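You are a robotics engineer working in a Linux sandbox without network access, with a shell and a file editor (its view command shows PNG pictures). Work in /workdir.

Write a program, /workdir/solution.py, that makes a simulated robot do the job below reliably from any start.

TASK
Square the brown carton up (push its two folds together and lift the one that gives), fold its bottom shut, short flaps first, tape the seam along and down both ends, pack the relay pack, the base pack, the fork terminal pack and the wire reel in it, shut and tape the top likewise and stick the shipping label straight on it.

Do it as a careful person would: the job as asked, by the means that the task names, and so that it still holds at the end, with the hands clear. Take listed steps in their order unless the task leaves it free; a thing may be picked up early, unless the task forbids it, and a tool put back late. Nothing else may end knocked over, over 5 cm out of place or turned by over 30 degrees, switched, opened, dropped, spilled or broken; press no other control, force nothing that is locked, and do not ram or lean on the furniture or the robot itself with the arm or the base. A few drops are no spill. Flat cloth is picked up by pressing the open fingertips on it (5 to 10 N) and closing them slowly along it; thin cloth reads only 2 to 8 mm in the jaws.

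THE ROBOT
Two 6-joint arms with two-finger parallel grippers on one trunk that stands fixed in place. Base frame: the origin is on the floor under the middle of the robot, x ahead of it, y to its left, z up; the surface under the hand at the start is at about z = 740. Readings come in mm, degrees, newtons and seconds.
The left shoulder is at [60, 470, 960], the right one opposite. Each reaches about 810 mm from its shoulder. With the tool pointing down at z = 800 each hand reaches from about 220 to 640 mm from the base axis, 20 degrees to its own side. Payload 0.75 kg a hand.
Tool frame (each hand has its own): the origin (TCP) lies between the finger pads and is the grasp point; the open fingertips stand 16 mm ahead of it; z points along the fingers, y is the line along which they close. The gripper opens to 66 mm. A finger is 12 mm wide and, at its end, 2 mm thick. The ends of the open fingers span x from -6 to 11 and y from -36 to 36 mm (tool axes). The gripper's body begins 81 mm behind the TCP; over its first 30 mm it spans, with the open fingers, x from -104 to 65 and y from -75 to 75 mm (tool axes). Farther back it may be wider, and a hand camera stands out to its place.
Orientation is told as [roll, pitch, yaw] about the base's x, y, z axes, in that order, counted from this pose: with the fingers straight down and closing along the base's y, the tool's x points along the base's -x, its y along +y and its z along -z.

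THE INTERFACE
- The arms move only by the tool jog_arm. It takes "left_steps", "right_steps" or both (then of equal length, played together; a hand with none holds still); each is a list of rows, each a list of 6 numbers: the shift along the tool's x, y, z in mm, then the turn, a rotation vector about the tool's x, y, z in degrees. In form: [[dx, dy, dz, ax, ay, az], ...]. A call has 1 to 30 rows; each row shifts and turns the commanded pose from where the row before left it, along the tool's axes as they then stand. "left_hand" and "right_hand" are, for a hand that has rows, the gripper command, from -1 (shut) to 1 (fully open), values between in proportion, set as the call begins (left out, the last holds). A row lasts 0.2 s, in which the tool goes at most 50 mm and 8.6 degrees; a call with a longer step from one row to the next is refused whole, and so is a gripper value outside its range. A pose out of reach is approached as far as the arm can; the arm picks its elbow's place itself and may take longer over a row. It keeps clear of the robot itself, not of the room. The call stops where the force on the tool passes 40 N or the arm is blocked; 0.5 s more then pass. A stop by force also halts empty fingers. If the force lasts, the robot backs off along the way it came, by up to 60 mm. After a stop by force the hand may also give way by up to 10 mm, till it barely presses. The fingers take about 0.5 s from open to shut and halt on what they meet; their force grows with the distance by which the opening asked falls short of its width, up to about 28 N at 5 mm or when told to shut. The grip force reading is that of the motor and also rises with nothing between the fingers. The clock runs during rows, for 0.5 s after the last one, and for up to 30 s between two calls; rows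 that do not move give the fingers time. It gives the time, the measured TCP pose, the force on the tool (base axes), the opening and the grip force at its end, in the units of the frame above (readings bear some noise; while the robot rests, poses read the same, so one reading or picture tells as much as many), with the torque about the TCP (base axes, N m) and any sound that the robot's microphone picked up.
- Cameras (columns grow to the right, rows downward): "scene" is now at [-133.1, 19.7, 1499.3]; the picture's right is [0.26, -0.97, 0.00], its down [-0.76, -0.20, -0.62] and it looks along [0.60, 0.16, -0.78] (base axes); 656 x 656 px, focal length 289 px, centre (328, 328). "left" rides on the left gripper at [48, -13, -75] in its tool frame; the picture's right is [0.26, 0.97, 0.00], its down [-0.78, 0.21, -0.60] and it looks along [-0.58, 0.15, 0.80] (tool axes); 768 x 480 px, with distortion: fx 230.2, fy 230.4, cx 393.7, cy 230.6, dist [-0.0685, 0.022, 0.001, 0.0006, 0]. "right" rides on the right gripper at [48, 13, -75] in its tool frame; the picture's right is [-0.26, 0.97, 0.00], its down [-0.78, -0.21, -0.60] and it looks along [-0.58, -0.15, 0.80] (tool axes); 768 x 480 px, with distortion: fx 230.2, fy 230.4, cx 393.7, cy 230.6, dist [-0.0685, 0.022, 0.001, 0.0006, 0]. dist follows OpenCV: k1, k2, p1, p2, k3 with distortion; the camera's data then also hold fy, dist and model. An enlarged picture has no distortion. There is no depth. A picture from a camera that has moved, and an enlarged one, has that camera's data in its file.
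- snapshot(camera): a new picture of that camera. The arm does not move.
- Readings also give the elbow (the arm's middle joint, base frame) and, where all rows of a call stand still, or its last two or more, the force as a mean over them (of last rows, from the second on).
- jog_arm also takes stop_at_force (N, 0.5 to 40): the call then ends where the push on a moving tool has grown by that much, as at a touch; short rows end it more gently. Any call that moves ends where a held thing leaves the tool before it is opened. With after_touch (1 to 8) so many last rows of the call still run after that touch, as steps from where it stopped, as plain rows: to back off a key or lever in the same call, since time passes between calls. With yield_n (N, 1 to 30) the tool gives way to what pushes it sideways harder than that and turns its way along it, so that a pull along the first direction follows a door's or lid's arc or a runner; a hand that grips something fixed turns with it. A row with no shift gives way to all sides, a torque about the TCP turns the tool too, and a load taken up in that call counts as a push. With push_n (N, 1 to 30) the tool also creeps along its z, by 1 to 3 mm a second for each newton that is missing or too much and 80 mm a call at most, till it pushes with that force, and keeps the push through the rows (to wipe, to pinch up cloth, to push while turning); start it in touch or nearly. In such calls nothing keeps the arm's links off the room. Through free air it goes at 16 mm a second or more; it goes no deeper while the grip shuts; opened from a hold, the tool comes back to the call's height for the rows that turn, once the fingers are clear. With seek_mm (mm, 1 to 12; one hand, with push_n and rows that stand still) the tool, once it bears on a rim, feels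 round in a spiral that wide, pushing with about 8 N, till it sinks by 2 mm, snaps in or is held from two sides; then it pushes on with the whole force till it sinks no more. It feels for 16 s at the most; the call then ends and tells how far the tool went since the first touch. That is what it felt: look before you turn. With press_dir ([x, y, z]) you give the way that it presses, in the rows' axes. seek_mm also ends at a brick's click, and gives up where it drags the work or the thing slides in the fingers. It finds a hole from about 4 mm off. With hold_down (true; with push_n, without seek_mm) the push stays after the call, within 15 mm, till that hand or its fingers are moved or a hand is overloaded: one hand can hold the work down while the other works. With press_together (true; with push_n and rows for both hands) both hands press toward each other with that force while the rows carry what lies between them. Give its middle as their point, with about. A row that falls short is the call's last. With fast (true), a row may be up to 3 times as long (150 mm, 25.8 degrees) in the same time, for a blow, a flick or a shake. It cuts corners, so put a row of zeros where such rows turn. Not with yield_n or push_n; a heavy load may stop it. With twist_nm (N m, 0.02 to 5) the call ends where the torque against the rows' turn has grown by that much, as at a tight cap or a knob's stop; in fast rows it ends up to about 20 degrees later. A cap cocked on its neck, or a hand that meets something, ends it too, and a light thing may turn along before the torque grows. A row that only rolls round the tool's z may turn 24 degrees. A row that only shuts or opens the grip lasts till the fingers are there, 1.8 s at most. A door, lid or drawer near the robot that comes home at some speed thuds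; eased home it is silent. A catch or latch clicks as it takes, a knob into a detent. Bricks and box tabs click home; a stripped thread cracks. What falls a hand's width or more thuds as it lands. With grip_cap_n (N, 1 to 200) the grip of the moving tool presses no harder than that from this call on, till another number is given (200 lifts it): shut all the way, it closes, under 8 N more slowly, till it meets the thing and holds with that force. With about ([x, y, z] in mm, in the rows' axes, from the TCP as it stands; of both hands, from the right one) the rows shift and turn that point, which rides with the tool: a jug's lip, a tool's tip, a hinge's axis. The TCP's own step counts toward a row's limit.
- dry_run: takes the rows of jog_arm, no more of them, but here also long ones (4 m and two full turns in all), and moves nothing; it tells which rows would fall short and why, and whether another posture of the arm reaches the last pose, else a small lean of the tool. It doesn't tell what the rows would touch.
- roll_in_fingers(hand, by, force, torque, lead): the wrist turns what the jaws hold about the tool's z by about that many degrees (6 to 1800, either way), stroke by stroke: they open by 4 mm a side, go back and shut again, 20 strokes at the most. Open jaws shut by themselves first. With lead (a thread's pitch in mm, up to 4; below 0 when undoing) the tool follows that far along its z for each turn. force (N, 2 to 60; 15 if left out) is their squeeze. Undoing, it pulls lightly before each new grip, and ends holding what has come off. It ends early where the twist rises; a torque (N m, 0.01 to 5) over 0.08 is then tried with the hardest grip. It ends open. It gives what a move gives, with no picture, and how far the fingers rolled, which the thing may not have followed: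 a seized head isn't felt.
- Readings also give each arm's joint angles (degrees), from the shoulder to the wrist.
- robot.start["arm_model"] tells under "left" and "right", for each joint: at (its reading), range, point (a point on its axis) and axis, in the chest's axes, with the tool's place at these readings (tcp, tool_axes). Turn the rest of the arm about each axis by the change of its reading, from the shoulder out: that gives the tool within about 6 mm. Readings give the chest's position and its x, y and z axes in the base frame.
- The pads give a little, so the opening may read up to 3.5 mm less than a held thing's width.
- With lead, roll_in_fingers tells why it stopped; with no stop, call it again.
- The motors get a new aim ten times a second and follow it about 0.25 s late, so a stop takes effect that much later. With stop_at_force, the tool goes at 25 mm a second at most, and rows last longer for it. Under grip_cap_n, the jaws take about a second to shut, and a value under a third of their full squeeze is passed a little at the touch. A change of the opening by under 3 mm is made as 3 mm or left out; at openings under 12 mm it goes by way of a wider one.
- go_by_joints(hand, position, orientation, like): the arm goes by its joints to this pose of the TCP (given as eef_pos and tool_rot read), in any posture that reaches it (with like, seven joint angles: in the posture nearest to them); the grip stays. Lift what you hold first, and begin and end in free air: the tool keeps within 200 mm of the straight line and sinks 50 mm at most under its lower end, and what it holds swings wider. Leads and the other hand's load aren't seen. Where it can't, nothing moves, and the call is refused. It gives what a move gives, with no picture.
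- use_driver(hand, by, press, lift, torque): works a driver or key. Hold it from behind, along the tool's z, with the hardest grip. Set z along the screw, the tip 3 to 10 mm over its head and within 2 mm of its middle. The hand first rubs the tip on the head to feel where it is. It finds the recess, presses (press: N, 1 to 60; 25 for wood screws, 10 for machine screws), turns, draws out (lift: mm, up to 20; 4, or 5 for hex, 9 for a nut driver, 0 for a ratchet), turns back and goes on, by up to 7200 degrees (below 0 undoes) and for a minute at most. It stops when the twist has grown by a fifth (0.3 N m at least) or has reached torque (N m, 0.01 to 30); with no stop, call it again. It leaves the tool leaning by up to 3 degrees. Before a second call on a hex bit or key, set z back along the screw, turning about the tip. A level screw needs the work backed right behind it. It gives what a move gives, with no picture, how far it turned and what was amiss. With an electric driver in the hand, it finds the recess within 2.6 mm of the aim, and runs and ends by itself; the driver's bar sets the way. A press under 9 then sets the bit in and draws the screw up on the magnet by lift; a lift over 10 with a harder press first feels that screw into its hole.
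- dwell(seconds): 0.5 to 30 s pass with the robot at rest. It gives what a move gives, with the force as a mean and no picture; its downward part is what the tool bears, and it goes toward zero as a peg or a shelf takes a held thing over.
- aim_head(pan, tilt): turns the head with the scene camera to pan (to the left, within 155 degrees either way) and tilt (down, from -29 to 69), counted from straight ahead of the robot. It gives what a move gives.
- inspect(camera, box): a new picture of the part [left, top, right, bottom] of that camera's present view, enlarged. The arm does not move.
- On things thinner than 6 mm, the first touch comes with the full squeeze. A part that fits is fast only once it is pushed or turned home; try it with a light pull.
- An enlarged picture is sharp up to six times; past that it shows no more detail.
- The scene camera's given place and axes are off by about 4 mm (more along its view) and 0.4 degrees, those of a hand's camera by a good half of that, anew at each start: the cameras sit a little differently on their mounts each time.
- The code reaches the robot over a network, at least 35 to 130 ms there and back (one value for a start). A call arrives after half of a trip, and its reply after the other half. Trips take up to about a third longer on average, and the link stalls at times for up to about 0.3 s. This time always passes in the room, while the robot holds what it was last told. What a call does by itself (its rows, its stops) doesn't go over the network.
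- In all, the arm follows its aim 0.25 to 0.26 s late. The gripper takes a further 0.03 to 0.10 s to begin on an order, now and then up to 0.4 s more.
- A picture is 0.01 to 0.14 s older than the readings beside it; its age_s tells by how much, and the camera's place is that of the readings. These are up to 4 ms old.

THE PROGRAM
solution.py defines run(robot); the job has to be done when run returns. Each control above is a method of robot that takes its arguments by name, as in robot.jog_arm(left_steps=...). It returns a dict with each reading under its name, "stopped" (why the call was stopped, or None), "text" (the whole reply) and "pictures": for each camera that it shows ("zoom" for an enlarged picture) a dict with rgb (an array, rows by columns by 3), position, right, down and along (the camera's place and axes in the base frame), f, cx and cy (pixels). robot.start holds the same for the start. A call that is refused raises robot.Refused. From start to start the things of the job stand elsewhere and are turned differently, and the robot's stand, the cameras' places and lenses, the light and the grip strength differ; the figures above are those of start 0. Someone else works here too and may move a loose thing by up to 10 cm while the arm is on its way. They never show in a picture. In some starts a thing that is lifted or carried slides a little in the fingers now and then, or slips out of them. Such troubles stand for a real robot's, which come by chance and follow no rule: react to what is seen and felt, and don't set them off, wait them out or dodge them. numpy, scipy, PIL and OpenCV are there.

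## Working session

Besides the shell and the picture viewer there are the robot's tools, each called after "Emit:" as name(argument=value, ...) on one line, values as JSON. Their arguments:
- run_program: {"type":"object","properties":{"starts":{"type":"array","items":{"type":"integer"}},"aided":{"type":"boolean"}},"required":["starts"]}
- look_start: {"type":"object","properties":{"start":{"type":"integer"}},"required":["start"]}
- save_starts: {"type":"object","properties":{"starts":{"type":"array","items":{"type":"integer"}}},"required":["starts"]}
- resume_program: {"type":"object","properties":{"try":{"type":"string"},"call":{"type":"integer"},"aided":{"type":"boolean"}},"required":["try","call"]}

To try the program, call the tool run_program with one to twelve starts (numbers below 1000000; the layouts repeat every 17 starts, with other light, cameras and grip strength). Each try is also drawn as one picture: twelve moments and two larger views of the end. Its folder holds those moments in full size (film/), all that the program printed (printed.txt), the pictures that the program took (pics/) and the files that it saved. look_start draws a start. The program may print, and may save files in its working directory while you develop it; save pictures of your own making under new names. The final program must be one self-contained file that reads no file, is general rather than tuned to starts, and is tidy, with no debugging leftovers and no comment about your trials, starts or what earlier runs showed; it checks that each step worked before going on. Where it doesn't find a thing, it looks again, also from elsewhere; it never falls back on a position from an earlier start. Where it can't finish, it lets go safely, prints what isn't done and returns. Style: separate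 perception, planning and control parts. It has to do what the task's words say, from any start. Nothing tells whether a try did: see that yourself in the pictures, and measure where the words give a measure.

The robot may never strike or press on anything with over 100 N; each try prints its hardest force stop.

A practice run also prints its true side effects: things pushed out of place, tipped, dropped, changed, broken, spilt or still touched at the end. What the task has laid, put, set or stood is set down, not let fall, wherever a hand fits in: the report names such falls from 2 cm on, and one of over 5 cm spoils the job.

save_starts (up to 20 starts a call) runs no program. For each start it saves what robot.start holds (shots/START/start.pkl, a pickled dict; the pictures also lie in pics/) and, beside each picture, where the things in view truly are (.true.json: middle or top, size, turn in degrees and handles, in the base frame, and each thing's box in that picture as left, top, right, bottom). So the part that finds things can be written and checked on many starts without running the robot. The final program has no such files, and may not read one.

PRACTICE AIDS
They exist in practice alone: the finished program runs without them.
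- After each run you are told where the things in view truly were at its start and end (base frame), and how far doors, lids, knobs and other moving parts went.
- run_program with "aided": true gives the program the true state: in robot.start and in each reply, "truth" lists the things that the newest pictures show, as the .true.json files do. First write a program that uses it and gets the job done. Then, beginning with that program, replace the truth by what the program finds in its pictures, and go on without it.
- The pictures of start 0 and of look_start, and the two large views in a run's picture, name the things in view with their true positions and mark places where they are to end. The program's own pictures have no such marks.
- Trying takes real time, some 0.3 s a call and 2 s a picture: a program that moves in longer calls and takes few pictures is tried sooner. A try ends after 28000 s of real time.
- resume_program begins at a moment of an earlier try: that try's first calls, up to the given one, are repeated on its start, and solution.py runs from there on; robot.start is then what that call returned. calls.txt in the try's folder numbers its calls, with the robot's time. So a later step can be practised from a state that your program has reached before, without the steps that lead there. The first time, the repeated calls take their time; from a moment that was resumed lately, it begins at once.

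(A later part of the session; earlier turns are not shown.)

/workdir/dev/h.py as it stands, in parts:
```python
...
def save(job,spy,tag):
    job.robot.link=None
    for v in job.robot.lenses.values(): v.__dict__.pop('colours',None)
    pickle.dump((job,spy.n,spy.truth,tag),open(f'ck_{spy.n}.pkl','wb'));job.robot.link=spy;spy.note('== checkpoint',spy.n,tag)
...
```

```bash
cd /workdir; sed -n 2100,2430p solution.py
```

```text
        rising = [astride_fold(*sleeve) @ shift(z=-45), astride_fold(*sleeve), *raising_path(*sleeve, 96)]
        robot.lift(["right"], TABLE + 170)
        robot.approach({"right": rising + raising_path(sleeve.pose, 96, WALL_OVERBEND)}, TABLE + 170)
        robot.move({"right": rising[:1]}, grip={"right": 26})
        for _ in range(3):
            robot.move({"right": rising}, SLOW)
            sleeve = self.eyes.sleeve(sleeve._replace(rise=90))
            rising = raising_path(*sleeve, 99)[-1:]
            if sleeve.rise > 87:
                break
        robot.move({"left": [shift(0, out, up) @ left.aim for out, up in ((20, 15), (25, 70), (140, 190))]})
        robot.move({"right": raising_path(sleeve.pose, 99, WALL_OVERBEND)}, 10)
        robot.wait(CREASE_SECONDS)
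        robot.move({"right": [*(astride_fold(sleeve.pose, rise, 149) for rise in steps(WALL_OVERBEND, 80, 10)),
                              astride_fold(sleeve.pose, 60, 240)]}, 10)
        self.sleeve = sleeve._replace(rise=85)

    def see_carton(self):
        self.carton = self.eyes.carton(self.carton)
        return self.carton

    def carry_between_hands(self, paths, goal):
        robot = self.robot
        coming, carrying, going = paths
        robot.approach({hand: coming[hand] + carrying[hand] for hand in SIDE}, TABLE + 200)
        robot.move(coming, grip=dict.fromkeys(SIDE, 66))
        robot.settle(*SIDE)
        robot.move(carrying, 12)
        self.carton = goal
        robot.move(going, 12)

    def carry_by_flaps(self, goal, hold_seconds=0.5):
        robot = self.robot
        paths = carrying_paths(self.carton, goal)
        above = self.carton.rim[2, 3] + 100
        robot.lift(SIDE, above)
        robot.approach(paths, above)
        robot.move(part_of(paths, 0, 1), grip=dict.fromkeys(SIDE, 55))
        robot.move(part_of(paths, 1, 2), 12)
        robot.grip(dict.fromkeys(SIDE, 0), 15)
        if not all(1 < arm.opening < 9 for arm in robot.arms.values()):
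            raise Setback("a long flap is not between the fingers")
        robot.move(part_of(paths, 2, -1), 10)
        self.carton = self.carton._replace(pose=goal.pose)
        robot.wait(hold_seconds)
        robot.grip(dict.fromkeys(SIDE, 55))
        robot.move(part_of(paths, -1))
        robot.lift(SIDE, above)
        robot.park()

    def stand_carton_up(self):
        with contextlib.suppress(Setback):
            if self.carton and np.abs(self.see_carton().flaps).max() < 30:
                return True
        self.persist(self.square_up, 4)
        goal = Carton(standing_place(self.bench, self.obstacles), False, OPEN)
        self.carry_between_hands(standing_up_paths(self.sleeve, goal), goal)
        return False

    def place_for_sealing(self):
        carton = self.see_carton()
        goal = carton._replace(pose=sealing_place(carton, self.bench, self.obstacles, self.label))
        if self.is_placed(carton.pose, goal.pose):
            return True
        self.carry_by_flaps(goal)
        return False

    def fold_short_flaps(self):
        if min(self.see_carton().short_flaps) > 84 - 4 * self.attempt:
            return True
        self.bend_short_flaps()
        return False

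    def bend_short_flaps(self):
        robot, carton = self.robot, self.carton
        paths = short_flap_paths(carton.rim)
        above = carton.rim[2, 3] + 100
        robot.approach(paths, above)
        robot.move(part_of(paths, 0, 2), grip=dict.fromkeys(SIDE, 60))
        robot.move(part_of(paths, 2), SLOW)
        robot.grip(dict.fromkeys(SIDE, 21), 12)
        robot.wait(CREASE_SECONDS)
        near, far = (CREASE_SHARE * short_flap_bend(carton.rim, arm.pose, arm.opening) for arm in robot.arms.values())
        self.carton = carton.with_short_flaps(far, near)
        robot.grip(dict.fromkeys(SIDE, 60))
        robot.lift(SIDE, above)
        robot.park()

    def fold_long_flaps(self):
        """The flaps would spring up again, so the left hand stays on them. A raised short flap can jam them."""
        if self.attempt and self.see_carton().long_flaps[0] < 30:
            self.persist(self.place_for_sealing, 5)
            self.bend_short_flaps()
        robot, carton = self.robot, self.see_carton()
        above = carton.rim[2, 3] + 85
        if min(carton.long_flaps) < 70:
            paths = long_flap_paths(carton)
            robot.approach({**paths, "left": paths["left"] + holding_path(carton.rim)}, above)
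            robot.move(part_of(paths, 0, 2), grip=dict.fromkeys(SIDE, 66))
            robot.move(part_of(paths, 2), SLOW)
            self.carton = carton.with_long_flaps(CREASED, CREASED)
            robot.wait(CREASE_SECONDS)
            robot.move({"left": holding_path(carton.rim)[:1], "right": [Press(paths["right"][-1].pose, -8 * Z)]}, 12)
            carton = self.eyes.carton(carton._replace(flaps=(90, CREASED, 90, 90)))
        else:
            robot.approach({"left": holding_path(carton.rim)}, above)
        holding = holding_path(carton.rim)
        robot.move({"left": holding[:2]}, grip={"left": 50})
        robot.settle("left")
        robot.move({"left": holding[2:]}, SLOW)
        robot.lift(["right"], above)
        robot.park("right")
        carton = self.eyes.carton(carton._replace(flaps=SHUT))
        if min(carton.long_flaps) < 70:
            raise Setback("the long flaps are not held down")
        self.carton = carton
        return True

    def tape(self):
        robot, aside = self.robot, (0, 0, 5, -5, 9, -9)[self.attempt % 6]
        if not robot.arms["left"].force.any():
            carton = self.see_carton()
            if self.is_far_end_taped and not tape_gaps(self.eyes.view_of(carton), carton):
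                self.gun, self.is_far_end_taped = self.eyes.lying_gun(self.gun), False
                return True
            self.persist(self.fold_long_flaps, 3)
        self.take_gun()
        for _ in range(2):
            self.show_gun(place(gun_beside(self.carton), ROLLER))
            self.adopt_hold(self.seen_hold())
            if is_near(self.hold, GUN_HANGING, 10, 6):
                break
        self.run_tape(aside)
        robot.put_back("right")
        robot.lift(["right"], TABLE + 150)
        robot.park("right")
        return False

    def take_gun(self):
        robot, arm = self.robot, self.robot.arms["right"]
        self.gun = gun = self.eyes.lying_gun(self.gun)
        grasp = gun @ GUN_TAKEN
        robot.swing("right", route_between("right", arm.goal, postures("right", shift(z=110) @ grasp)[0], TABLE + 120))
        robot.move({"right": [shift(z=60) @ grasp]}, grip={"right": 55})
        robot.settle("right")
        self.gun = self.eyes.lying_gun(gun)
        if not is_near(gun, self.gun, 8, 6):
            raise Setback("the tape gun was moved")
        error = shift(z=robot.feel_down("right", TABLE + 1))
        robot.move({"right": [error @ grasp]}, SLOW)
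        robot.settle("right")
        robot.take("right", "tape gun", GUN_WIDTH, 14, 5)
        self.adopt_hold(GUN_HANGING)
        robot.move({"right": [shift(z=110) @ grasp]}, SLOW)
        robot.grip({"right": 0})
        if abs(arm.opening - GUN_WIDTH) > 5:
            raise Setback("the tape gun has turned in the fingers")
        robot.move({"right": [shift(z=190) @ grasp]})
        self.gun = self.gun_home
        arm.taken_at = nearest_posture("right", error @ self.gun @ shift(-GUN_CREEP) @ GUN_TAKEN, arm.taken_at)

    def adopt_hold(self, hold):
        arm = self.robot.arms["right"]
        self.hold = hold
        arm.load, arm.contact = (GUN_WEIGHT, place(inverse(hold), 20 * X)), place(inverse(hold), ROLLER)

    def seen_hold(self):
        """The gun turns in the fingers under its weight and when it is pressed."""
        arm = self.robot.arms["right"]
        rough = arm.pose @ inverse(self.hold)
        return inverse(fit_held_gun(self.eyes.close_up(rough, GUN_WITH_TAPE, 45), rough)) @ arm.pose

    def show_gun(self, roller):
        self.robot.sweep("right", postures("right", showing_gun(roller, self.robot.mounts["scene"]) @ self.hold)[0])

    def roller_drift(self):
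        """How far the roller has sunk, and swung to the left, from its place in the hold, as seen over the far end."""
        self.show_gun(over_far_end(self.carton.rim))
        with contextlib.suppress(Setback):
            sunk, _, right = place(self.hold @ inverse(self.seen_hold()), ROLLER) - ROLLER
            return sunk - ROLLER_OVERSEEN, -right
        return 0, 0

    def run_tape(self, aside):
        """A gun that has slid in the fingers lays no tape, so it is then taken back to be gripped anew."""
        robot, rim = self.robot, self.carton.rim
        beside = shift(z=rim[2, 3] + 70 - TABLE - 200) @ gun_beside(self.carton) @ self.hold
        robot.move({"right": [beside]})
        is_laid = length(self.roller_drift()) < 14 + 4 * self.attempt and self.lay_strip(aside)
        robot.sweep("right", postures("right", beside)[0])
        if not is_laid:
            raise Setback("no tape was laid on the seam")

    def lay_strip(self, aside):
        """Tape is heard to rip off the roll as it is laid, and to snap where the strip ends."""
        robot, rim = self.robot, self.carton.rim
        far_end = tape_strokes(rim, self.hold, aside)["far end"]
        robot.sweep("right", postures("right", far_end.coming[0])[0])
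        heard = self.roll(far_end).split("snap")[-1]
        sunk, stray = self.roller_drift()
        self.adopt_hold(shift(-sunk) @ self.hold)
        strokes = tape_strokes(rim, self.hold, aside, stray)
        robot.sweep("right", postures("right", strokes["first stretch"].coming[0])[1])
        heard_on_top = self.roll(strokes["first stretch"])
        if "rip" not in heard_on_top:
            robot.move({"right": strokes["first stretch"].coming})
            self.show_gun(over_far_end(rim))
            return False
        self.is_far_end_taped |= "rip" in heard and "snap" not in heard_on_top
        robot.move({"left": steadying_path(rim)}, 12)
        self.roll(strokes["second stretch"])
        self.roll(strokes["near end"])
        robot.lift(["left"], rim[2, 3] + 70)
        robot.park("left")
        robot.move({"right": [rolling_gun(rim, x, 70, 58) @ self.hold for x in (-HALF_LENGTH - 20, 40)]})
        return True

    def roll(self, stroke):
        """The right hand follows as the gun gives in its fingers, and the left one takes up the push on a wall."""
        robot, (left, right) = self.robot, self.robot.arms.values()
        if stroke.coming:
            robot.move({"right": stroke.coming}, 12)
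            robot.settle("right", tolerance=3)
        (start, push), (end, _) = stroke.rolling
        resting, bracing = (Press(left.aim, left.force - share * push * (1, 1, 0)) for share in (0, 1))
        heard = robot.move({"right": [Press(start, push)], "left": [bracing]}, 6)
        given = shift(*stroke.give * np.clip((right.free_aim() - right.aim)[:3, 3] @ push / length(push), -15, 15))
        heard += robot.move({"right": [Press(given @ start, push), Press(given @ end, push)]}, 6)
        if stroke.going:
            heard += robot.move({"right": stroke.going, "left": [resting]}, 6)
        return heard

    def turn_over(self):
        if not self.carton.is_upright:
            goal = Carton(packing_place(self.bench, self.fixed, self.items), True, OPEN)
            self.carry_between_hands(turning_over_paths(self.see_carton(), goal), goal)
            self.robot.lift(SIDE, TABLE + 210)
        return bool(self.see_carton())

    def spread_flaps(self):
        carton = self.see_carton()
        goal = carton._replace(pose=packing_place(self.bench, self.fixed, self.items))
        if self.is_placed(carton.pose, goal.pose):
            goal = carton
            if max(carton.long_flaps) < -30:
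                return True
        self.carry_by_flaps(goal.with_long_flaps(FLAP_SPREAD, FLAP_SPREAD), CREASE_SECONDS)
        self.carton = goal.with_long_flaps(FLAP_SPREAD * CREASE_SHARE, FLAP_SPREAD * CREASE_SHARE)
        return False

    def is_packed(self, name):
        carton, berth = self.see_carton(), PACKING[name]
        try:
            self.find_item(name)
        except Setback:
            if share_in_carton(self.eyes.view_of(carton), ITEMS[name], carton) > berth.least_share:
                return True
            raise
        pose, slack = self.items[name].pose, berth.slack + self.attempt ** 3 / 8
        return carton.holds(pose) and abs(carton.local(pose)[0] - berth.position[0]) < slack

    def pack(self, name):
        if self.is_packed(name):
            del self.items[name]
            return True
        robot, carton, thing = self.robot, self.carton, self.items[name]
        grasp, path = plan_packing(name, thing, carton, [other for other in self.obstacles if other is not thing])
        above = TABLE + OVER_FLAPS
        self.take_item(name, "left", grasp, path, above, above if carton.holds(thing.pose) else TABLE + 85)
        robot.move({"left": path[:-3]})
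        robot.settle("left", tolerance=2)
        robot.move({"left": path[-3:]}, SLOW)
        if not is_near(robot.arms["left"].pose, path[-1].pose, 26, 15):
            raise Setback(f"the {name} does not go down into the carton")
        robot.grip({"left": min(66, thing.size[1] + 8)})
        self.items[name] = Thing(carton.pose @ shift(*PACKING[name].position) @ rz(90), thing.size)
        over = lowering_path(name, thing, carton)[0]
        robot.move({"left": [path[-1].pose @ shift(z=-45)]}, SLOW)
        robot.move({"left": [over, shift(y=200) @ over]}, FAST)
        robot.park()
        return False

    def stick_label(self):
        robot = self.robot
        self.label = self.eyes.fed_label(self.label)
        peeling, laying = peeling_path(self.label), laying_path(self.see_carton())
        robot.approach({"left": peeling + laying}, TABLE + 150)
        robot.move({"left": peeling[:2]}, grip={"left": 40})
        robot.settle("left")
        robot.move({"left": peeling[2:3]}, 6)
        robot.take("left", "label", 0, 10)
        robot.move({"left": peeling[3:]}, 6)
        robot.move({"left": laying[:2]})
        if self.eyes.is_label_fed(self.label):
            robot.grip({"left": 40})
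            raise Setback("the label has stayed on its feeder")
        robot.settle("left")
        robot.move({"left": laying[2:-2]}, CREEP)
        robot.grip({"left": 8})
        robot.move({"left": laying[-2:]}, 6)
        robot.lift(["left"], TABLE + 180)
        robot.park()
        return True

    def press_label(self):
        robot, carton = self.robot, self.see_carton()
        path = dabbing_path(fit_stuck_label(self.eyes.view_of(carton), carton))
        robot.approach({"left": path}, TABLE + 170)
        robot.move({"left": path[:1]}, grip={"left": 56})
        robot.move({"left": path}, 6)
        robot.lift(["left"], TABLE + 180)
        robot.park()
        carton = self.see_carton()
        if not is_near(fit_stuck_label(self.eyes.view_of(carton), carton), carton.rim @ LABEL_PLACE, 45, 8):
            raise Setback("the label does not lie straight")
        return True


def run(robot):
    job = Job(robot)
    remaining = job.steps()
    while remaining:
        name, step, attempts = remaining[0]
        try:
            job.persist(step, attempts)
        except Setback as setback:
            print(f"Stopped while {name}: {setback}. Not done: {', '.join(entry[0] for entry in remaining)}.")
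            break
        remaining.pop(0)
    job.back_off()
```

```bash
cd /workdir; ls v | head -80; ls runs | tail -30; cat dev/h.py; cat dev/harness_solution.py; cat dev/tp.py
```

```text
a.png
all.png
lay.png
119_start232
119_start233
119_start234
119_start235
119_start236
119_start237
120_start229
120_start240
120_start241
120_start242
120_start243
120_start244
120_start245
120_start246
120_start247
120_start248
120_start249
120_start250
121_start251
121_start252
121_start253
121_start254
121_start255
121_start256
121_start257
121_start258
121_start259
121_start260
121_start261
121_start262
"""dev harness: go(robot, until, resume=(run,stage))"""
import sys,pickle,time,glob,traceback,os;sys.path.insert(0,'/workdir/dev')
import sol
from sol import *
from PIL import Image
np.set_printoptions(precision=1,suppress=True,linewidth=200)
class Spy:
    def __init__(s,robot,n=0):
        s.robot=robot;s.start=robot.start;s.Refused=robot.Refused;s.n=n;s.truth={};s.log=open('log.txt','w');s.job=None;s.clock=0
    def note(s,*a): print(*a,file=s.log,flush=True)
    def where(s):
        f=sys._getframe();o=[]
        while f:
            if isinstance(f.f_locals.get('self'),Job) and f.f_code.co_name!='persist': o.append(f'{f.f_code.co_name}:{f.f_lineno}')
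            f=f.f_back
        return o[0] if o else ''
    def carton(s,all=False):
        o=[]
        for k,t in s.truth.items():
            if k.startswith('brown carton') and (all or t['n']==s.n):
                if 'now' in t:
                    if abs(t['now'])>.9 and 'right wall' not in k and 'back wall' not in k: o.append(''.join(w[0] if w!='back' else 'k' for w in k.split()[2:4])+f"={t['now']:.0f}")
                    elif 'back wall' in k: o.append(f"kw={180-t['now']:.0f}")
                elif 'centre' in t: o.append(f"C{np.int32(t['centre'])} y{t['yaw']:.0f} t{t['tilt']}")
        return ' '.join(sorted(o))
    def roller(s,P):
        t=s.truth.get('red tape gun');c=[v for k,v in s.truth.items() if k=='brown carton']
        if not t or t['n']!=s.n or not c: return ''
        G=P@inverse(s.job.hold);d=np.array(t['handles'][0])-t['centre'];R=Rotation.align_vectors([d/length(d),G[:3,2]],[np.array([-93.5,-16.2,0])/94.9,Z],weights=[100,1])[0].as_matrix()
        T=make_pose(t['centre'],R);rim=s.job.carton.rim;c=c[0];W=shift(*c['centre'])@rz(yaw_of(rim)+wrap(c['yaw']-yaw_of(rim),180))
        rim=min((W@shift(0,k*76.5,50.7) for k in (1,-1)),key=lambda r:length(r[:3,3]-rim[:3,3]));L=inverse(rim)@T
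        return f" TRUE{np.int32(np.round(place(L,ROLLER)))} d{step_between(G,T)[5]:.0f} lean{math.degrees(math.asin(L[2,2])):.0f}/{math.degrees(math.asin(L[0,2])):.0f}"
    def __getattr__(s,name):
        def f(**k):
            try: r=getattr(s.robot,name)(**k)
            except s.Refused as e: s.note('REFUSED',name,s.where(),str(e)[:200]);raise
            s.n+=1;s.clock=r.get('clock',s.clock)
            for t in r.get('truth') or []: s.truth[t['name']]=dict(t,n=s.n)
            ex=[l[:200] for l in r['text'].split('\n') if not l.startswith(('left_','right_','chest','head p','clock','stops so far','left joints','right joints'))]
            o=''
            if name=='jog_arm' and s.job:
                for h in SIDE:
                    if h+'_steps' in k:
                        P=hand_pose(h,np.delete(r[h+'_joint angles'],2)+s.job.robot.arms[h].offset);o+=f" {h[0]}{np.int32(np.round(P[:3,3]-TABLE*Z))} o{r[h+'_opening']:.0f} F{np.int32(r[h+'_wrist_force'])}"
                        if s.job.robot.arms[h].contact.any(): o+=f" rol{np.int32(np.round(place(inverse(s.job.carton.rim)@P,s.job.robot.arms[h].contact)))} q{np.int32(r[h+'_joint angles'][4:])}"+s.roller(P)
            if name=='inspect': ex=[]
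            if name!='go_by_joints' or ex: s.note(s.n,f't{s.clock:.0f}',name[:4],s.where(),o,s.carton() if name!='inspect' else '',*ex)
            return r
        return f
def patch(spy):
    look=Robot.look
    def mylook(self,name,points):
        v=look(self,name,points);os.makedirs('v',exist_ok=True);Image.fromarray(v.rgb).save(f'v/{spy.n:04d}.png')
        pickle.dump((dict(f=v.focal,cx=v.centre[0]+.5,cy=v.centre[1]+.5),v.camera,v.cast,dict(spy.truth),{h:a.joints for h,a in self.arms.items()}),open(f'v/{spy.n:04d}.pkl','wb'));return v
    Robot.look=mylook
    req=sol.require
    def myreq(fit,what,*a,**k): spy.note('   fit',what,fit.values if len(fit.values)<14 else fit.values[21:],f'{fit.seen:.2f} {fit.agreement:.2f}');return req(fit,what,*a,**k)
    sol.require=myreq
def save(job,spy,tag):
    job.robot.link=None
    for v in job.robot.lenses.values(): v.__dict__.pop('colours',None)
    pickle.dump((job,spy.n,spy.truth,tag),open(f'ck_{spy.n}.pkl','wb'));job.robot.link=spy;spy.note('== checkpoint',spy.n,tag)
def begin(robot,resume=None):
    if resume:
        job,n,truth,tag=pickle.load(open(glob.glob(f'/workdir/runs/{resume[0]}*/ck_{resume[1]}.pkl')[0],'rb'));spy=Spy(robot,n);spy.truth=truth;job.robot.link=spy
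        class L: start=pickle.load(open('/workdir/shots/0/start.pkl','rb'))
        J=Job(L)
        for a,b in ((job,J),(job.robot,J.robot),(job.eyes,J.eyes),*((job.robot.arms[h],J.robot.arms[h]) for h in SIDE)):
            for k,v in b.__dict__.items(): a.__dict__.setdefault(k,v)
    else: spy=Spy(robot);job=Job(spy);tag=0
    spy.job=job;patch(spy);return job,spy,tag
class Halt(Exception): pass
def go(robot,until=99,resume=None,setbacks=99,prep=None,attempts=None):
    t0=time.time();job,spy,first=begin(robot,resume);left=[setbacks];marks=[]
    if prep: prep(job,spy)
    try:
        for i,(name,step,n) in enumerate(job.steps()):
            if not first<=i<=until: continue
            marks.append(f'{i}:')
            def wrapped():
                save(job,spy,i);marks[-1]+=f'{spy.n},'
                try: return step()
                except Setback as e:
                    tb=[f'{f.name}:{f.lineno}' for f in traceback.extract_tb(e.__traceback__)[1:4]]
                    print('setback',spy.n,e,*tb);spy.note('SETBACK',e);left[0]-=1
                    if left[0]<0: raise Halt
                    raise
            job.persist(wrapped,attempts or n);save(job,spy,i+1)
        if until==99: job.back_off()
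        print('DONE')
    except (Halt,Setback) as e: print('GAVE UP',name,e)
    finally: print(*marks,'end',spy.n,f'{time.time()-t0:.0f}s')
    return job,spy
def fine(rows):
    """split jog calls into short ones for closer logging"""
    def prep(job,spy):
        orig=spy.robot
        class R:
            Refused=orig.Refused
            def __getattr__(s,n): return getattr(orig,n)
        call=Robot.call
        def mycall(self,tool,**k):
            keys=[x for x in k if x.endswith('_steps')]
            if tool!='jog_arm': return call(self,tool,**k)
            H=''
            for i in range(0,len(k[keys[0]]),rows):
                r=call(self,tool,**{**k,**{x:k[x][i:i+rows] for x in keys}});h=''.join(l+'\n' for l in r['text'].splitlines() if l.startswith('heard'));r=dict(stopped=r['stopped'],text=H+r['text']);H+=h
                if r['stopped']:
                    import re
                    r=dict(r,stopped=re.sub(r'row (\d+)',lambda m:f'row {int(m[1])+i}',r['stopped']));break
            return r
        Robot.call=mycall
    return prep
def gun_looks(job,spy):
    """log what the scene camera makes of the held gun after each call of a stroke"""
    for name in ('settle','move'):
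        def wrap_(orig):
            def f(self,*a,**k):
                r=orig(self,*a,**k)
                if sys._getframe(1).f_code.co_name=='roll' and (orig.__name__=='settle' or len(a[0].get('left',''))==3):
                    try: H=job.seen_hold();P=self.arms['right'].pose;spy.note('   SEEN',np.round(place(inverse(job.carton.rim)@P@inverse(H),ROLLER)),spy.roller(P))
                    except Setback: pass
                return r
            return f
        setattr(Robot,name,wrap_(getattr(Robot,name)))
def auto(robot,cands):
    """which of the (run, call) checkpoints this resumed robot is at"""
    def d(c):
        job=pickle.load(open(glob.glob(f'/workdir/runs/{c[0]}*/ck_{c[1]}.pkl')[0],'rb'))[0]
        t=[float(l.split()[1]) for l in open(glob.glob(f'/workdir/runs/{c[0]}*/calls.txt')[0]) if l.split()[0]==str(c[1])][0]
        return abs(t-robot.start.get('clock',t))+sum(length(a.read_joints-np.delete(robot.start[h+'_joint angles'],2)) for h,a in job.robot.arms.items() if h+'_joint angles' in robot.start)
    return min(cands,key=d)
import sys;sys.path.insert(0,'/workdir/dev')
import h
def run(robot): h.go(robot,setbacks=8)
"""tape summary per taping: est/true y and z at stroke ends"""
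import sys,re,glob
for f in sorted(glob.glob(f'/workdir/runs/{sys.argv[1]}*/log.txt')):
    runs=[];last=None
    for l in open(f):
        if 'take_gun' in l and (not runs or runs[-1]): runs.append([])
        m=re.search(r' (roll|run_tape):(\d+).*rol\[([^]]*)\].*TRUE\[([^]]*)\] d(\S+) lean(\S+)',l)
        if m:
            e,t=[list(map(int,x.split())) for x in m.group(3,4)];h=''.join(w[0] for w in re.findall('rip|snap|thud',l))
            if runs[-1] and runs[-1][-1][0]==m[2]: h=runs[-1].pop()[5]+h
            runs[-1].append((m[2],e,t,m[5],m[6],h,m[1]))
    for r in runs:
        if not r: continue
        L=sorted({int(x[0]) for x in r if x[6]=='roll'})[-3:];r=[x for x in r if int(x[0]) in L]
        print(f.split('/')[-2][-3:],' | '.join(f"{t[0]},{t[2]} y{e[1]}/{t[1]} d{d} {ln.split('/')[1]}° {h}".strip() for _,e,t,d,ln,h,_ in r))
```

View /workdir/start0/pics/000_scene.png

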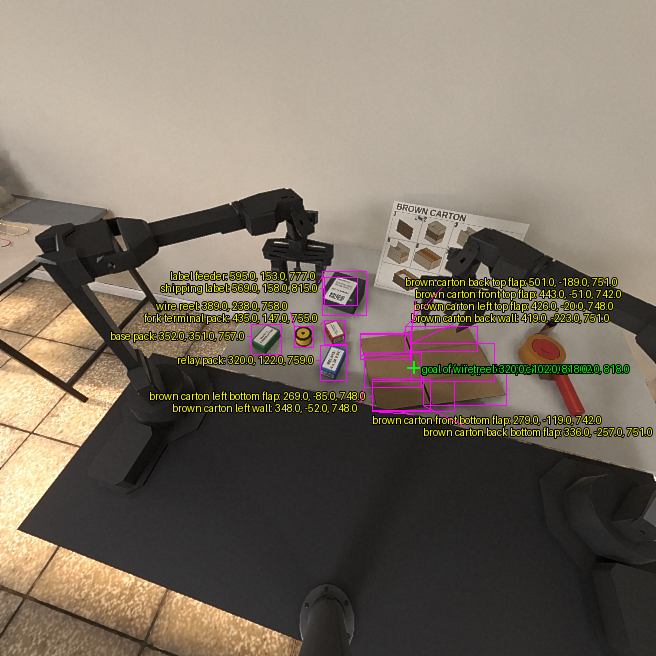

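```bash
cd /workdir; ls runs/120_start240 | head; ls runs/120_start240/pics | head -20; ls runs/120_start240/v | head -30; ls dev; du -sh runs; df -h . | tail -1
```

```text
calls.txt
ck_0.pkl
ck_108.pkl
ck_119.pkl
ck_132.pkl
ck_138.pkl
ck_146.pkl
ck_157.pkl
ck_158.pkl
ck_194.pkl
000_left.json
000_left.png
000_right.json
000_right.png
000_scene.json
000_scene.png
008_scene.json
008_scene.png
009_left.json
009_left.png
010_right.json
010_right.png
011_zoom.json
011_zoom.png
012_zoom.json
012_zoom.png
013_zoom.json
013_zoom.png
014_zoom.json
014_zoom.png
0010.pkl
0010.png
0011.pkl
0011.png
0012.pkl
0012.png
0013.pkl
0013.png
0016.pkl
0016.png
0019.pkl
0019.png
0024.pkl
0024.png
0027.pkl
0027.png
0030.pkl
0030.png
0035.pkl
0035.png
0038.pkl
0038.png
0043.pkl
0043.png
0046.pkl
0046.png
0049.pkl
0049.png
0052.pkl
0052.png
__pycache__
build.py
cal.py
cf.py
col.py
cs.py
d.py
ed.py
ends.py
fake.py
fit0.py
fit1.py
g.py
g1.py
g2.py
gh.py
gl.py
gv.py
h.py
harness_solution.py
hq.py
k.py
l.sh
lib.py
lint.py
m.py
rg.py
sf.py
sol.py
sol_120.py
staged.pkl
t.py
t.sh
t1.py
t2.py
t_mouth.py
tc.py
tcar.py
tf.py
tp.py
tq.py
ts.py
x.py
22G	runs
/dev/vda        252G   25G   57G  30% /
```

```bash
cd /workdir; python3 dev/tp.py 120; python3 dev/tp.py 119 | head -40
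```

```text
229 129,-40 y-5/1 d4 0° r | 128,-2 y-4/0 d7 0° r | 134,38 y-5/-5 d1 1° | 98,14 y5/3 d2 -0° r | 68,13 y2/3 d2 -0° r | 68,14 y4/2 d3 -0° | -95,15 y-1/1 d3 0° rrrrr | -121,-14 y-1/2 d-3 1° r | -116,-38 y0/4 d-3 1° r | -135,46 y3/5 d-3 2°
229 130,-39 y-2/0 d4 -1° r | 129,-4 y-4/0 d7 -1° r | 133,34 y-5/-3 d0 -0° | 103,16 y3/5 d2 0° r | 76,15 y0/5 d3 0° r | 74,16 y2/5 d5 -0° | -92,15 y-1/5 d5 -0° rrrrr | -124,-17 y0/8 d-4 1° r | -124,-41 y1/4 d-4 -0° r | -135,42 y1/5 d-4 0°
240 130,-41 y-6/2 d4 -1° r | 130,-9 y-5/4 d7 -1° r | 131,38 y-4/4 d1 -0° | 95,15 y0/5 d2 1° r | 68,16 y-2/4 d3 0° r | 65,15 y1/6 d4 1° | -96,15 y-2/5 d5 1° rrrrr | -120,-17 y-4/0 d-1 0° r | -119,-39 y-1/2 d-2 1° r | -138,43 y-1/2 d-1 1°
240 123,-40 y-5/4 d4 -1° r | 123,-5 y-4/6 d7 -1° r | 123,34 y-5/6 d1 0° | 92,16 y-5/4 d2 2° r | 61,16 y-7/3 d3 1° r | 59,15 y-3/3 d4 1° | -105,15 y-6/-1 d4 1° rrrrr | -127,-12 y-3/3 d1 2° r | -126,-32 y-2/4 d1 2° r | -140,51 y0/7 d1 2°
241 128,-52 y-2/3 d8 -0° | 128,-14 y-3/0 d12 0° rr | 128,27 y-4/-2 d0 -0° | 91,16 y2/0 d5 -1° r | 63,15 y-1/-5 d7 -2° r | 61,14 y0/-3 d7 -1° | -104,14 y-2/-10 d9 -3° rrs | -124,-23 y-2/-12 d-3 -3° | -125,-48 y-1/-11 d-4 -2° | -149,33 y1/-9 d-4 -2°
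241 126,-47 y-1/6 d6 -0° r | 123,-7 y-1/4 d9 -0° r | 130,35 y-3/2 d0 0° | 89,15 y-2/0 d4 0° r | 63,15 y-5/-2 d7 0° r | 61,15 y-3/0 d7 0° | -103,14 y-3/-3 d8 -0° rrrrr | -122,-12 y-2/-1 d2 1° r | -115,-33 y-2/-2 d2 1° r | -141,51 y1/1 d1 2°
241 129,-48 y-1/0 d7 -1° | 128,-12 y-2/-3 d11 -1° rr | 133,27 y-3/-4 d1 -1° | 95,15 y0/-4 d6 -2° r | 64,13 y-3/-6 d8 -2° r | 65,16 y-2/-5 d9 -2° | -101,17 y-5/-12 d12 -3° s | -124,-27 y-4/-15 d-4 -4° | -124,-53 y-1/-14 d-5 -3° | -147,32 y0/-9 d-5 -2°
241 130,-48 y-3/1 d7 -0° r | 129,-10 y-3/-2 d12 -1° r | 129,27 y-5/-1 d0 -0° | 96,15 y0/0 d5 0° r | 66,16 y-4/-3 d8 -1° r | 65,14 y-3/-2 d8 0° | -99,17 y-5/-13 d12 -3° rs | -125,-29 y-5/-10 d-4 -2° | -124,-52 y-2/-10 d-5 -1° | -147,33 y-1/-8 d-4 -1°
241 130,-49 y3/7 d7 -0° r | 129,-10 y3/4 d12 -1° r | 132,26 y3/8 d1 -0° | 97,16 y2/4 d5 0° r | 67,14 y-1/2 d7 0° r | 66,15 y2/4 d8 -0° | -101,15 y0/0 d9 -0° rrrrr | -124,-22 y2/-1 d-3 -2° r | -124,-49 y5/-3 d-4 -2° rsr | -148,32 y5/0 d-5 -1°
242 129,-38 y-5/-2 d4 -1° r | 130,0 y-1/0 d7 -0° r | 129,42 y-2/0 d0 1° | 93,14 y2/1 d2 1° r | 63,15 y-1/0 d2 0° rr | 61,14 y2/1 d3 0° | -99,14 y-1/0 d4 1° rrrrr | -120,-17 y-3/-5 d-2 -0° r | -114,-38 y-2/-3 d-2 -1° r | -140,44 y1/-1 d-2 1°
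242 127,-37 y-6/-3 d4 -0° r | 122,6 y0/5 d7 0° r | 130,37 y-6/-4 d1 1° | 94,17 y-1/-1 d2 1° r | 64,16 y-3/0 d2 1° r | 62,15 y0/-1 d3 0° | -100,15 y-2/-1 d4 1° rrrrr | -125,-13 y-3/1 d0 2° r | -124,-31 y1/3 d0 2° r | -138,49 y0/2 d-0 2°
243 128,-39 y-4/-1 d5 0° r | 128,-3 y-3/0 d9 0° r | 132,39 y-4/-3 d1 1° | 98,15 y-1/2 d2 -0° r | 67,15 y-2/2 d3 -1° r | 66,15 y2/4 d3 -0° | -98,15 y-4/4 d4 0° rrrrr | -119,-10 y-2/3 d-2 0° r | -115,-34 y-3/2 d-2 -1° r | -137,49 y1/6 d-2 0°
243 124,-36 y-1/4 d4 -0° r | 116,8 y5/8 d8 0° r | 131,38 y-3/-2 d1 1° | 95,16 y-1/3 d3 0° r | 65,15 y-4/4 d3 1° r | 64,15 y0/4 d4 -0° | -101,15 y-3/7 d4 1° rrrrr | -125,-8 y-3/10 d1 1° r | -125,-29 y-1/11 d1 1° r | -136,55 y0/11 d0 1°
244 128,-49 y-5/-2 d4 0° r | 128,-15 y-6/-1 d7 0° r | 134,31 y-7/-1 d1 1° | 97,14 y0/7 d3 1° r | 69,15 y-4/3 d5 1° r | 66,14 y-1/2 d5 2° | -94,14 y-2/1 d6 2° rrrrr | -122,-18 y-3/-7 d-2 -2° r | -124,-41 y0/-7 d-3 -2° r | -146,41 y-1/-5 d-3 -1°
244 128,-46 y-3/0 d6 -0° r | 127,-10 y-6/-3 d9 -0° r | 131,29 y-7/-5 d1 0° | 95,16 y2/4 d3 -0° r | 66,16 y-3/0 d5 -0° r | 65,15 y1/3 d5 -0° | -99,14 y-3/2 d7 0° rrrrr | -126,-13 y-2/5 d1 1° r | -125,-35 y-1/7 d1 0° r | -136,52 y0/9 d2 0°
245 126,-39 y-5/0 d4 -0° r | 127,-1 y-3/3 d8 -0° r | 132,40 y-4/3 d1 1° | 94,14 y-4/-1 d3 1° r | 64,14 y-6/-1 d4 1° r | 62,14 y-3/1 d4 1° | -100,13 y-5/-2 d5 1° rrrrr | -120,-11 y-4/0 d1 1° r | -113,-34 y-3/1 d1 1° r | -136,51 y0/4 d1 2°
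245 126,-40 y-5/0 d5 0° r | 128,-5 y-5/0 d8 0° r | 132,36 y-3/1 d1 0° | 96,15 y-1/-1 d2 0° r | 68,16 y-2/0 d4 0° r | 66,15 y-2/-1 d5 -0° | -97,14 y-3/-1 d6 0° rrrrr | -125,-21 y-4/-2 d-1 1° r | -122,-28 y4/-2 d0 -0° | -140,40 y0/0 d-0 1°
246 130,-41 y-5/0 d4 -1° r | 130,-6 y-4/1 d7 -0° r | 135,38 y-4/-2 d1 0° | 101,15 y2/3 d2 -0° r | 74,15 y-1/-1 d2 -2° r | 73,15 y1/0 d4 -1° | -92,15 y-1/1 d4 -1° rrrrr | -112,-14 y-3/2 d-2 -0° r | -110,-35 y0/4 d-3 0° r | -130,48 y1/5 d-2 1°
246 127,-39 y-4/-1 d3 -0° r | 128,-6 y-4/-1 d6 -0° r | 131,33 y-6/-1 d-0 0° | 98,14 y-1/3 d1 1° r | 70,14 y-3/-1 d2 -0° r | 69,15 y-1/2 d3 -0° | -98,13 y-4/-1 d3 -0° rrrrr | -123,-11 y-2/3 d-1 1° r | -123,-33 y-2/3 d-1 0° r | -132,52 y0/4 d-1 1°
247 132,-43 y-8/-1 d3 -1° r | 133,-7 y-7/-4 d5 -1° r | 136,35 y-5/-5 d0 -0° | 100,15 y6/6 d1 -0° r | 70,14 y3/3 d1 -1° r | 70,16 y8/4 d3 -1° | -95,15 y2/-1 d3 -1° rrrrr | -118,-13 y-1/-2 d-2 -0° r | -116,-37 y0/-4 d-2 -1° r | -132,49 y2/-2 d-2 -0°
247 126,-42 y-5/2 d4 -1° r | 127,-6 y-4/2 d6 -0° r | 128,32 y-5/4 d0 0° | 96,15 y-1/2 d2 1° r | 64,13 y-4/1 d2 1° r | 63,14 y-2/0 d3 1° | -97,15 y-2/-1 d4 1° rrrrr | -125,-11 y-1/1 d-0 2° r | -123,-30 y1/0 d-1 1° r | -136,52 y-1/1 d-1 2°
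248 127,-43 y-5/-1 d4 -2° r | 129,-9 y-6/0 d7 -1° r | 133,37 y-5/1 d1 -0° | 94,15 y-2/2 d3 1° r | 66,14 y-4/0 d4 0° rr | 66,15 y-3/1 d6 1° | -97,13 y-3/1 d7 1° rrrrr | -125,-22 y-1/-1 d-1 -1° r | -124,-44 y-1/1 d-1 -1° r | -148,41 y1/4 d-1 -0°
248 129,-45 y-4/0 d5 -1° r | 129,-10 y-5/0 d8 -1° r | 131,28 y-5/1 d1 -0° | 95,14 y0/4 d3 0° r | 66,15 y-2/2 d3 -0° r | 66,16 y1/5 d5 0° | -97,15 y-2/3 d5 0° rrrrr | -126,-20 y-2/3 d-1 1° r | -125,-43 y0/1 d-1 1° r | -141,40 y1/1 d-1 0°
249 130,-39 y-4/-2 d6 -0° r | 130,-4 y-4/-4 d10 0° r | 129,36 y-5/-8 d1 0° | 92,14 y7/3 d2 -1° r | 64,16 y3/1 d4 -2° r | 63,16 y5/4 d4 -1° | -102,15 y2/-4 d6 -3° rrr | -123,-14 y-2/-9 d-1 -3° | -120,-38 y1/-5 d-1 -2° | -142,46 y2/-4 d-2 -1°
249 129,-38 y-4/-1 d5 -0° r | 131,-1 y-3/0 d9 -0° r | 133,42 y-5/-5 d2 -0° | 95,15 y2/4 d2 -0° r | 64,15 y-1/2 d3 -1° r | 64,15 y3/5 d4 -1° | -98,15 y-1/7 d6 0° rrrrr | -123,-19 y-4/0 d-2 -1° r | -115,-41 y-3/-1 d-2 -1° r | -143,43 y0/6 d-2 1°
249 128,-38 y-4/0 d6 -0° r | 125,3 y-2/1 d8 -0° r | 132,37 y-5/-3 d1 0° | 91,17 y-1/2 d3 0° r | 63,16 y-4/2 d4 0° r | 60,15 y0/4 d4 0° | -103,16 y-3/2 d7 0° rrrrr | -126,-20 y-4/1 d-2 -0° r | -124,-31 y4/2 d-2 -1° | -140,46 y-2/0 d-0 -0°
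250 129,-44 y-7/0 d5 -1° r | 128,-8 y-6/3 d7 -0° r | 135,37 y-4/5 d1 -0° | 89,14 y-3/1 d2 1° r | 61,14 y-4/-1 d3 1° r | 60,15 y-3/-1 d4 1° | -103,14 y-3/-5 d5 1° rrrrr | -125,-14 y-1/-1 d-1 0° r | -125,-36 y-1/-3 d-1 0° r | -147,48 y1/0 d-0 1°
250 127,-43 y-6/-2 d4 -2° r | 128,-7 y-6/-1 d6 -2° r | 131,32 y-5/0 d1 -1° | 92,15 y-4/-1 d3 0° r | 62,14 y-6/-3 d4 -0° r | 62,15 y-4/-3 d5 -0° | -101,14 y-2/-1 d7 -0° rrrrr | -125,-13 y0/3 d1 1° r | -125,-28 y3/4 d1 1° r | -145,48 y1/4 d-0 1°
205 130,-38 y-1/-1 d7 -0° r | 131,-1 y-2/-6 d11 -0° | 132,40 y-3/-11 d0 -0° | 98,16 y10/-3 d3 -3° sr | 69,15 y6/-3 d4 -3° r | 67,15 y9/-2 d5 -3° | -95,16 y2/-4 d7 -3° rrrrr | -124,-20 y-2/1 d-4 -2° r | -125,-44 y0/-1 d-5 -2° r | -144,37 y2/6 d-5 -0°
205 128,-39 y-3/-1 d6 -0° r | 127,1 y-1/0 d10 0° r | 132,40 y-3/-4 d0 -0° | 99,15 y1/1 d3 -0° r | 72,16 y-1/0 d5 -1° r | 71,16 y3/1 d6 -1° | -92,16 y-3/-1 d7 -0° rrrrr | -124,-17 y0/1 d-3 0° r | -125,-48 y1/-1 d-5 -1° r | -140,36 y2/2 d-5 -0°
205 128,-45 y-3/-1 d6 -1° r | 127,-7 y-3/-5 d10 -1° r | 133,28 y-6/-3 d1 -0° | 97,14 y-1/-2 d2 -1° r | 68,15 y-5/-2 d4 -0° r | 67,14 y-2/-2 d4 -0° | -96,14 y-2/2 d6 -1° rrrrr | -125,-13 y-1/2 d-1 0° r | -125,-29 y1/4 d-0 -0° r | -136,51 y0/0 d-0 -1°
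220 132,-42 y-5/0 d4 0° r | 131,-4 y-3/0 d6 0° r | 136,36 y-4/0 d1 1° | 103,16 y4/-12 d3 -4° | 76,16 y1/-13 d4 -5°
220 131,-41 y-7/-2 d5 -0° r | 131,-5 y-6/-3 d7 -0° r | 137,37 y-4/0 d1 1° | 104,16 y1/3 d4 -0° r | 73,14 y-4/-1 d5 -1° r | 73,15 y-3/0 d6 -0° | -90,15 y-3/2 d7 -0° rrrrr | -112,-18 y-3/0 d-1 -1° r | -105,-40 y-2/1 d-1 -0° r | -131,41 y0/6 d-2 1°
220 126,-40 y-4/-1 d4 -1° r | 126,-5 y-4/1 d7 -1° r | 132,36 y-3/1 d1 0° | 97,15 y-7/-3 d4 1° r | 66,15 y-7/-1 d5 0° r | 66,14 y-4/-3 d6 -0° | -97,15 y-4/3 d7 0° rrrrr | -124,-19 y-2/3 d-1 0° r | -125,-31 y5/4 d-1 -1° | -138,44 y0/3 d-0 -0°
228 127,-40 y-5/-1 d3 0° r | 128,-6 y-4/-2 d6 0° r | 135,37 y-5/-3 d1 1° | 95,14 y0/1 d2 0° r | 67,15 y-3/-2 d3 -0° r | 65,14 y-1/-1 d4 -0° | -97,15 y-1/-1 d4 -0° rrrrr | -123,-21 y-2/-2 d-1 0° r | -114,-43 y-1/-1 d-1 0° r | -138,43 y3/4 d-1 1°
228 126,-42 y-4/0 d4 0° r | 125,-6 y-4/1 d6 0° r | 131,30 y-6/-1 d1 1° | 94,16 y-4/0 d4 1° r | 62,14 y-3/1 d3 1° r | 63,14 y-1/2 d5 2° | -99,14 y-4/0 d7 2° rrrrr | -125,-18 y-3/-1 d-2 -1° r | -123,-30 y2/-2 d-1 -1° | -141,48 y0/0 d-0 -1°
229 132,-41 y-3/1 d4 -0° r | 132,-6 y-3/-1 d8 -0° r | 135,38 y-4/-3 d0 0° | 103,14 y2/6 d2 1° r | 76,16 y0/6 d4 1° r | 74,16 y2/7 d4 1° | -91,15 y-3/3 d4 1° rrrrr | -113,-18 y-2/4 d-4 1° r | -107,-41 y-1/2 d-4 -0° r | -130,43 y0/6 d-3 2°
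229 123,-28 y-5/-83 d5 -7° | 125,-9 y-3/-77 d11 -9° | 150,25 y19/-67 d4 -13° | 114,31 y67/-15 d1 -28° | 112,32 y61/-20 d2 -30°
229 124,-26 y-7/-82 d5 -7° | 125,-4 y-4/-75 d11 -9° | 143,27 y18/-66 d3 -12° | 122,19 y64/26 d-1 -14° | 122,21 y58/20 d-1 -16°
229 123,-27 y13/-90 d7 -11° | 124,-7 y15/-80 d11 -13° | 153,27 y39/-62 d5 -15° | 118,49 y-4/-68 d15 -22° | 105,29 y-22/-87 d13 -26°
229 
230 126,-44 y-5/3 d3 -0° r | 127,-6 y-4/2 d5 0° r | 132,37 y-4/1 d-0 0° | 91,16 y1/3 d1 1° r | 61,14 y-2/2 d1 1° r | 59,14 y0/3 d2 1° | -104,15 y-2/-2 d3 1° rrrrr | -124,-19 y-3/-6 d-3 0° r | -114,-42 y-4/-6 d-3 0° r | -140,44 y-1/-3 d-3 1°
230 129,-44 y-4/3 d5 -0° r | 129,-9 y-4/1 d7 -0° r | 129,34 y-4/3 d0 0° | 92,15 y1/2 d2 1° r | 64,15 y-2/1 d2 1° r | 61,15 y1/2 d4 0° | -101,15 y-1/-2 d4 1° rrrrr | -124,-14 y-1/-4 d-2 0° r | -124,-38 y0/-6 d-2 0° r | -143,45 y1/-5 d-3 1°
231 132,-46 y-4/-2 d6 -1° r | 132,-8 y-3/-3 d10 -1° r | 132,35 y-3/-2 d1 -1° | 97,16 y2/1 d4 -1° r | 67,15 y-2/0 d4 -1° r | 69,15 y1/0 d6 -1° | -94,15 y-2/0 d8 -1° rrrrr | -124,-23 y-3/1 d-3 -0° r | -122,-42 y-2/2 d-3 -3° r | -147,41 y-1/4 d-2 -2°
231 127,-45 y-3/1 d7 -1° r | 126,-9 y-5/0 d9 -1° r | 129,29 y-4/-1 d1 0° | 95,17 y0/2 d4 0° r | 66,17 y-2/6 d6 1° r | 64,15 y2/5 d6 0° | -100,15 y1/7 d7 1° rrrrr | -127,-20 y-1/2 d-1 0° r | -127,-44 y2/0 d-2 -0° r | -144,39 y2/5 d-2 1°
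232 128,-42 y-6/0 d5 0° r | 128,-5 y-4/2 d7 1° r | 131,37 y-5/2 d1 1° | 91,15 y-5/2 d3 1° r | 61,16 y-5/2 d3 1° r | 59,16 y-3/3 d4 1° | -103,15 y-6/-1 d4 1° rrrrr | -124,-11 y-1/1 d-0 1° r | -118,-39 y-3/1 d-1 0° r | -145,47 y0/4 d-1 2°
232 127,-40 y-4/-1 d5 0° r | 126,-4 y-5/-2 d7 0° r | 130,34 y-5/0 d2 1° | 88,15 y-3/1 d2 2° r | 58,15 y-6/0 d3 1° r | 56,14 y-1/2 d4 1° | -133,-11 y-10/-9 d-1 0° rrrrr | -126,-20 y-7/-3 d1 0° r | -125,-30 y-2/-1 d1 -1° | -147,38 y-4/-2 d0 -1°
233 128,-42 y-9/-5 d4 -0° r | 128,-2 y-4/0 d6 -0° r | 132,39 y-5/1 d1 0° | 89,14 y-2/1 d1 2° r | 59,14 y-4/2 d2 2° r | 58,15 y-3/2 d3 2° | -106,15 y-4/-2 d4 2° rrrrr | -123,-16 y-5/-6 d-2 0° r | -116,-38 y-4/-5 d-1 1° r | -141,48 y-1/-4 d-1 1°
233 127,-40 y-7/-1 d5 -0° r | 128,-4 y-3/2 d7 -0° r | 130,36 y-4/2 d1 0° | 88,13 y-4/1 d1 2° r | 60,15 y-4/1 d2 1° r | 60,15 y-3/1 d3 1° | -108,15 y-3/-1 d3 1° rrrrr | -125,-11 y-1/1 d0 2° r | -124,-32 y2/0 d-1 1° r | -144,50 y2/0 d-1 2°
234 128,-42 y-3/5 d3 -1° r | 129,-5 y-2/8 d6 0° r | 133,37 y0/8 d1 0° | 98,15 y1/3 d3 1° r | 71,15 y-1/4 d4 2° r | 69,15 y1/2 d5 1° | -93,15 y0/2 d6 2° rrrrr | -123,-18 y1/0 d-1 -0° r | -122,-40 y1/1 d-2 -3° r | -142,44 y2/4 d-2 -2°
234 128,-46 y-6/-2 d4 -1° r | 127,-11 y-5/0 d6 -1° r | 131,30 y-4/3 d0 -0° | 95,14 y-2/3 d2 1° r | 67,16 y-3/-1 d3 0° r | 65,15 y-1/1 d5 1° | -96,15 y-2/0 d5 1° rrrrr | -126,-17 y-1/0 d-2 1° r | -125,-41 y1/-1 d-2 1° r | -138,45 y2/-1 d-2 1°
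235 129,-47 y-7/-3 d4 -0° r | 128,-9 y-7/-2 d7 -0° r | 135,33 y-7/-4 d1 -0° | 97,14 y1/6 d3 1° r | 68,15 y-2/5 d3 1° r | 67,14 y0/6 d4 1° | -96,15 y-3/4 d6 1° rrrrr | -114,-13 y-4/2 d-0 1° r | -107,-33 y-2/2 d-0 1° r | -132,52 y0/7 d0 2°
235 127,-43 y-7/-2 d4 -1° r | 127,-7 y-6/-1 d8 -1° r | 132,33 y-4/0 d1 -0° | 96,15 y-3/-1 d2 0° r | 65,15 y-4/0 d3 0° r | 64,14 y-2/1 d4 0° | -97,15 y-3/7 d5 1° rrrrr | -123,-10 y-3/7 d1 2° r | -122,-32 y-2/9 d1 2° r | -135,53 y1/11 d0 2°
236 129,-43 y-3/1 d5 -1° r | 129,-6 y-2/1 d8 -0° r | 133,36 y-3/1 d1 -0° | 104,15 y0/2 d4 0° r | 76,15 y-2/4 d5 1° r | 75,15 y-1/3 d6 0° r | -90,15 y-2/6 d7 1° rrrr | -109,-12 y-4/4 d1 1° r | -108,-35 y-2/4 d1 1° r | -126,53 y0/8 d1 2°
236 128,-45 y-5/1 d5 -1° r | 126,-7 y-3/-1 d8 -1° r | 134,30 y-4/0 d1 -1° | 102,16 y-2/0 d4 -0° r | 72,14 y-3/1 d4 0° r | 71,15 y-1/2 d5 0° | -91,15 y-1/7 d7 1° rrrrr | -115,-14 y-2/7 d1 1° r | -114,-32 y-1/8 d1 1° r | -128,52 y2/9 d1 1°
237 130,-41 y-2/1 d6 -1° | 131,-5 y-1/0 d11 -1° rr | 135,37 y-4/-3 d1 -0° | 103,16 y1/1 d4 -1° r | 73,16 y1/2 d5 -1° r | 71,14 y2/2 d6 -1° | -92,14 y-1/4 d7 -1° rrrrr | -117,-21 y-2/-2 d-3 -2° r | -117,-48 y1/-1 d-4 -2° r | -138,36 y2/6 d-4 -0°
237 126,-44 y-3/2 d6 -0° | 126,-7 y-3/0 d11 -0° rr | 134,31 y-4/2 d1 0° | 100,16 y-6/0 d5 1° r | 69,14 y-6/0 d6 1° r | 69,15 y-4/1 d7 1° | -97,16 y-5/1 d9 0° rrrrr | -125,-14 y-1/4 d1 0° r | -125,-31 y2/5 d1 -1° r | -135,49 y0/6 d1 -0°
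```

```bash
cd /workdir; python3 - <<'E'
from PIL import Image
im=Image.open('runs/120_start240/pics/011_zoom.png');print(im.size)
im.save('v/a.png')
E
cat runs/120_start240/calls.txt | head -20
```

```text
(656, 656)
1 1.8 s jog_arm
2 3.9 s go_by_joints
3 5.4 s go_by_joints
4 7.2 s go_by_joints
5 8.5 s go_by_joints
6 9.7 s aim_head
7 9.7 s snapshot
8 9.8 s snapshot
9 10.0 s snapshot
10 10.1 s inspect
11 10.9 s inspect
12 11.4 s inspect
13 11.8 s inspect
14 14.4 s go_by_joints
15 15.5 s dwell
16 15.7 s inspect
17 19.2 s go_by_joints
18 20.3 s dwell
19 20.4 s inspect
20 22.6 s go_by_joints
```

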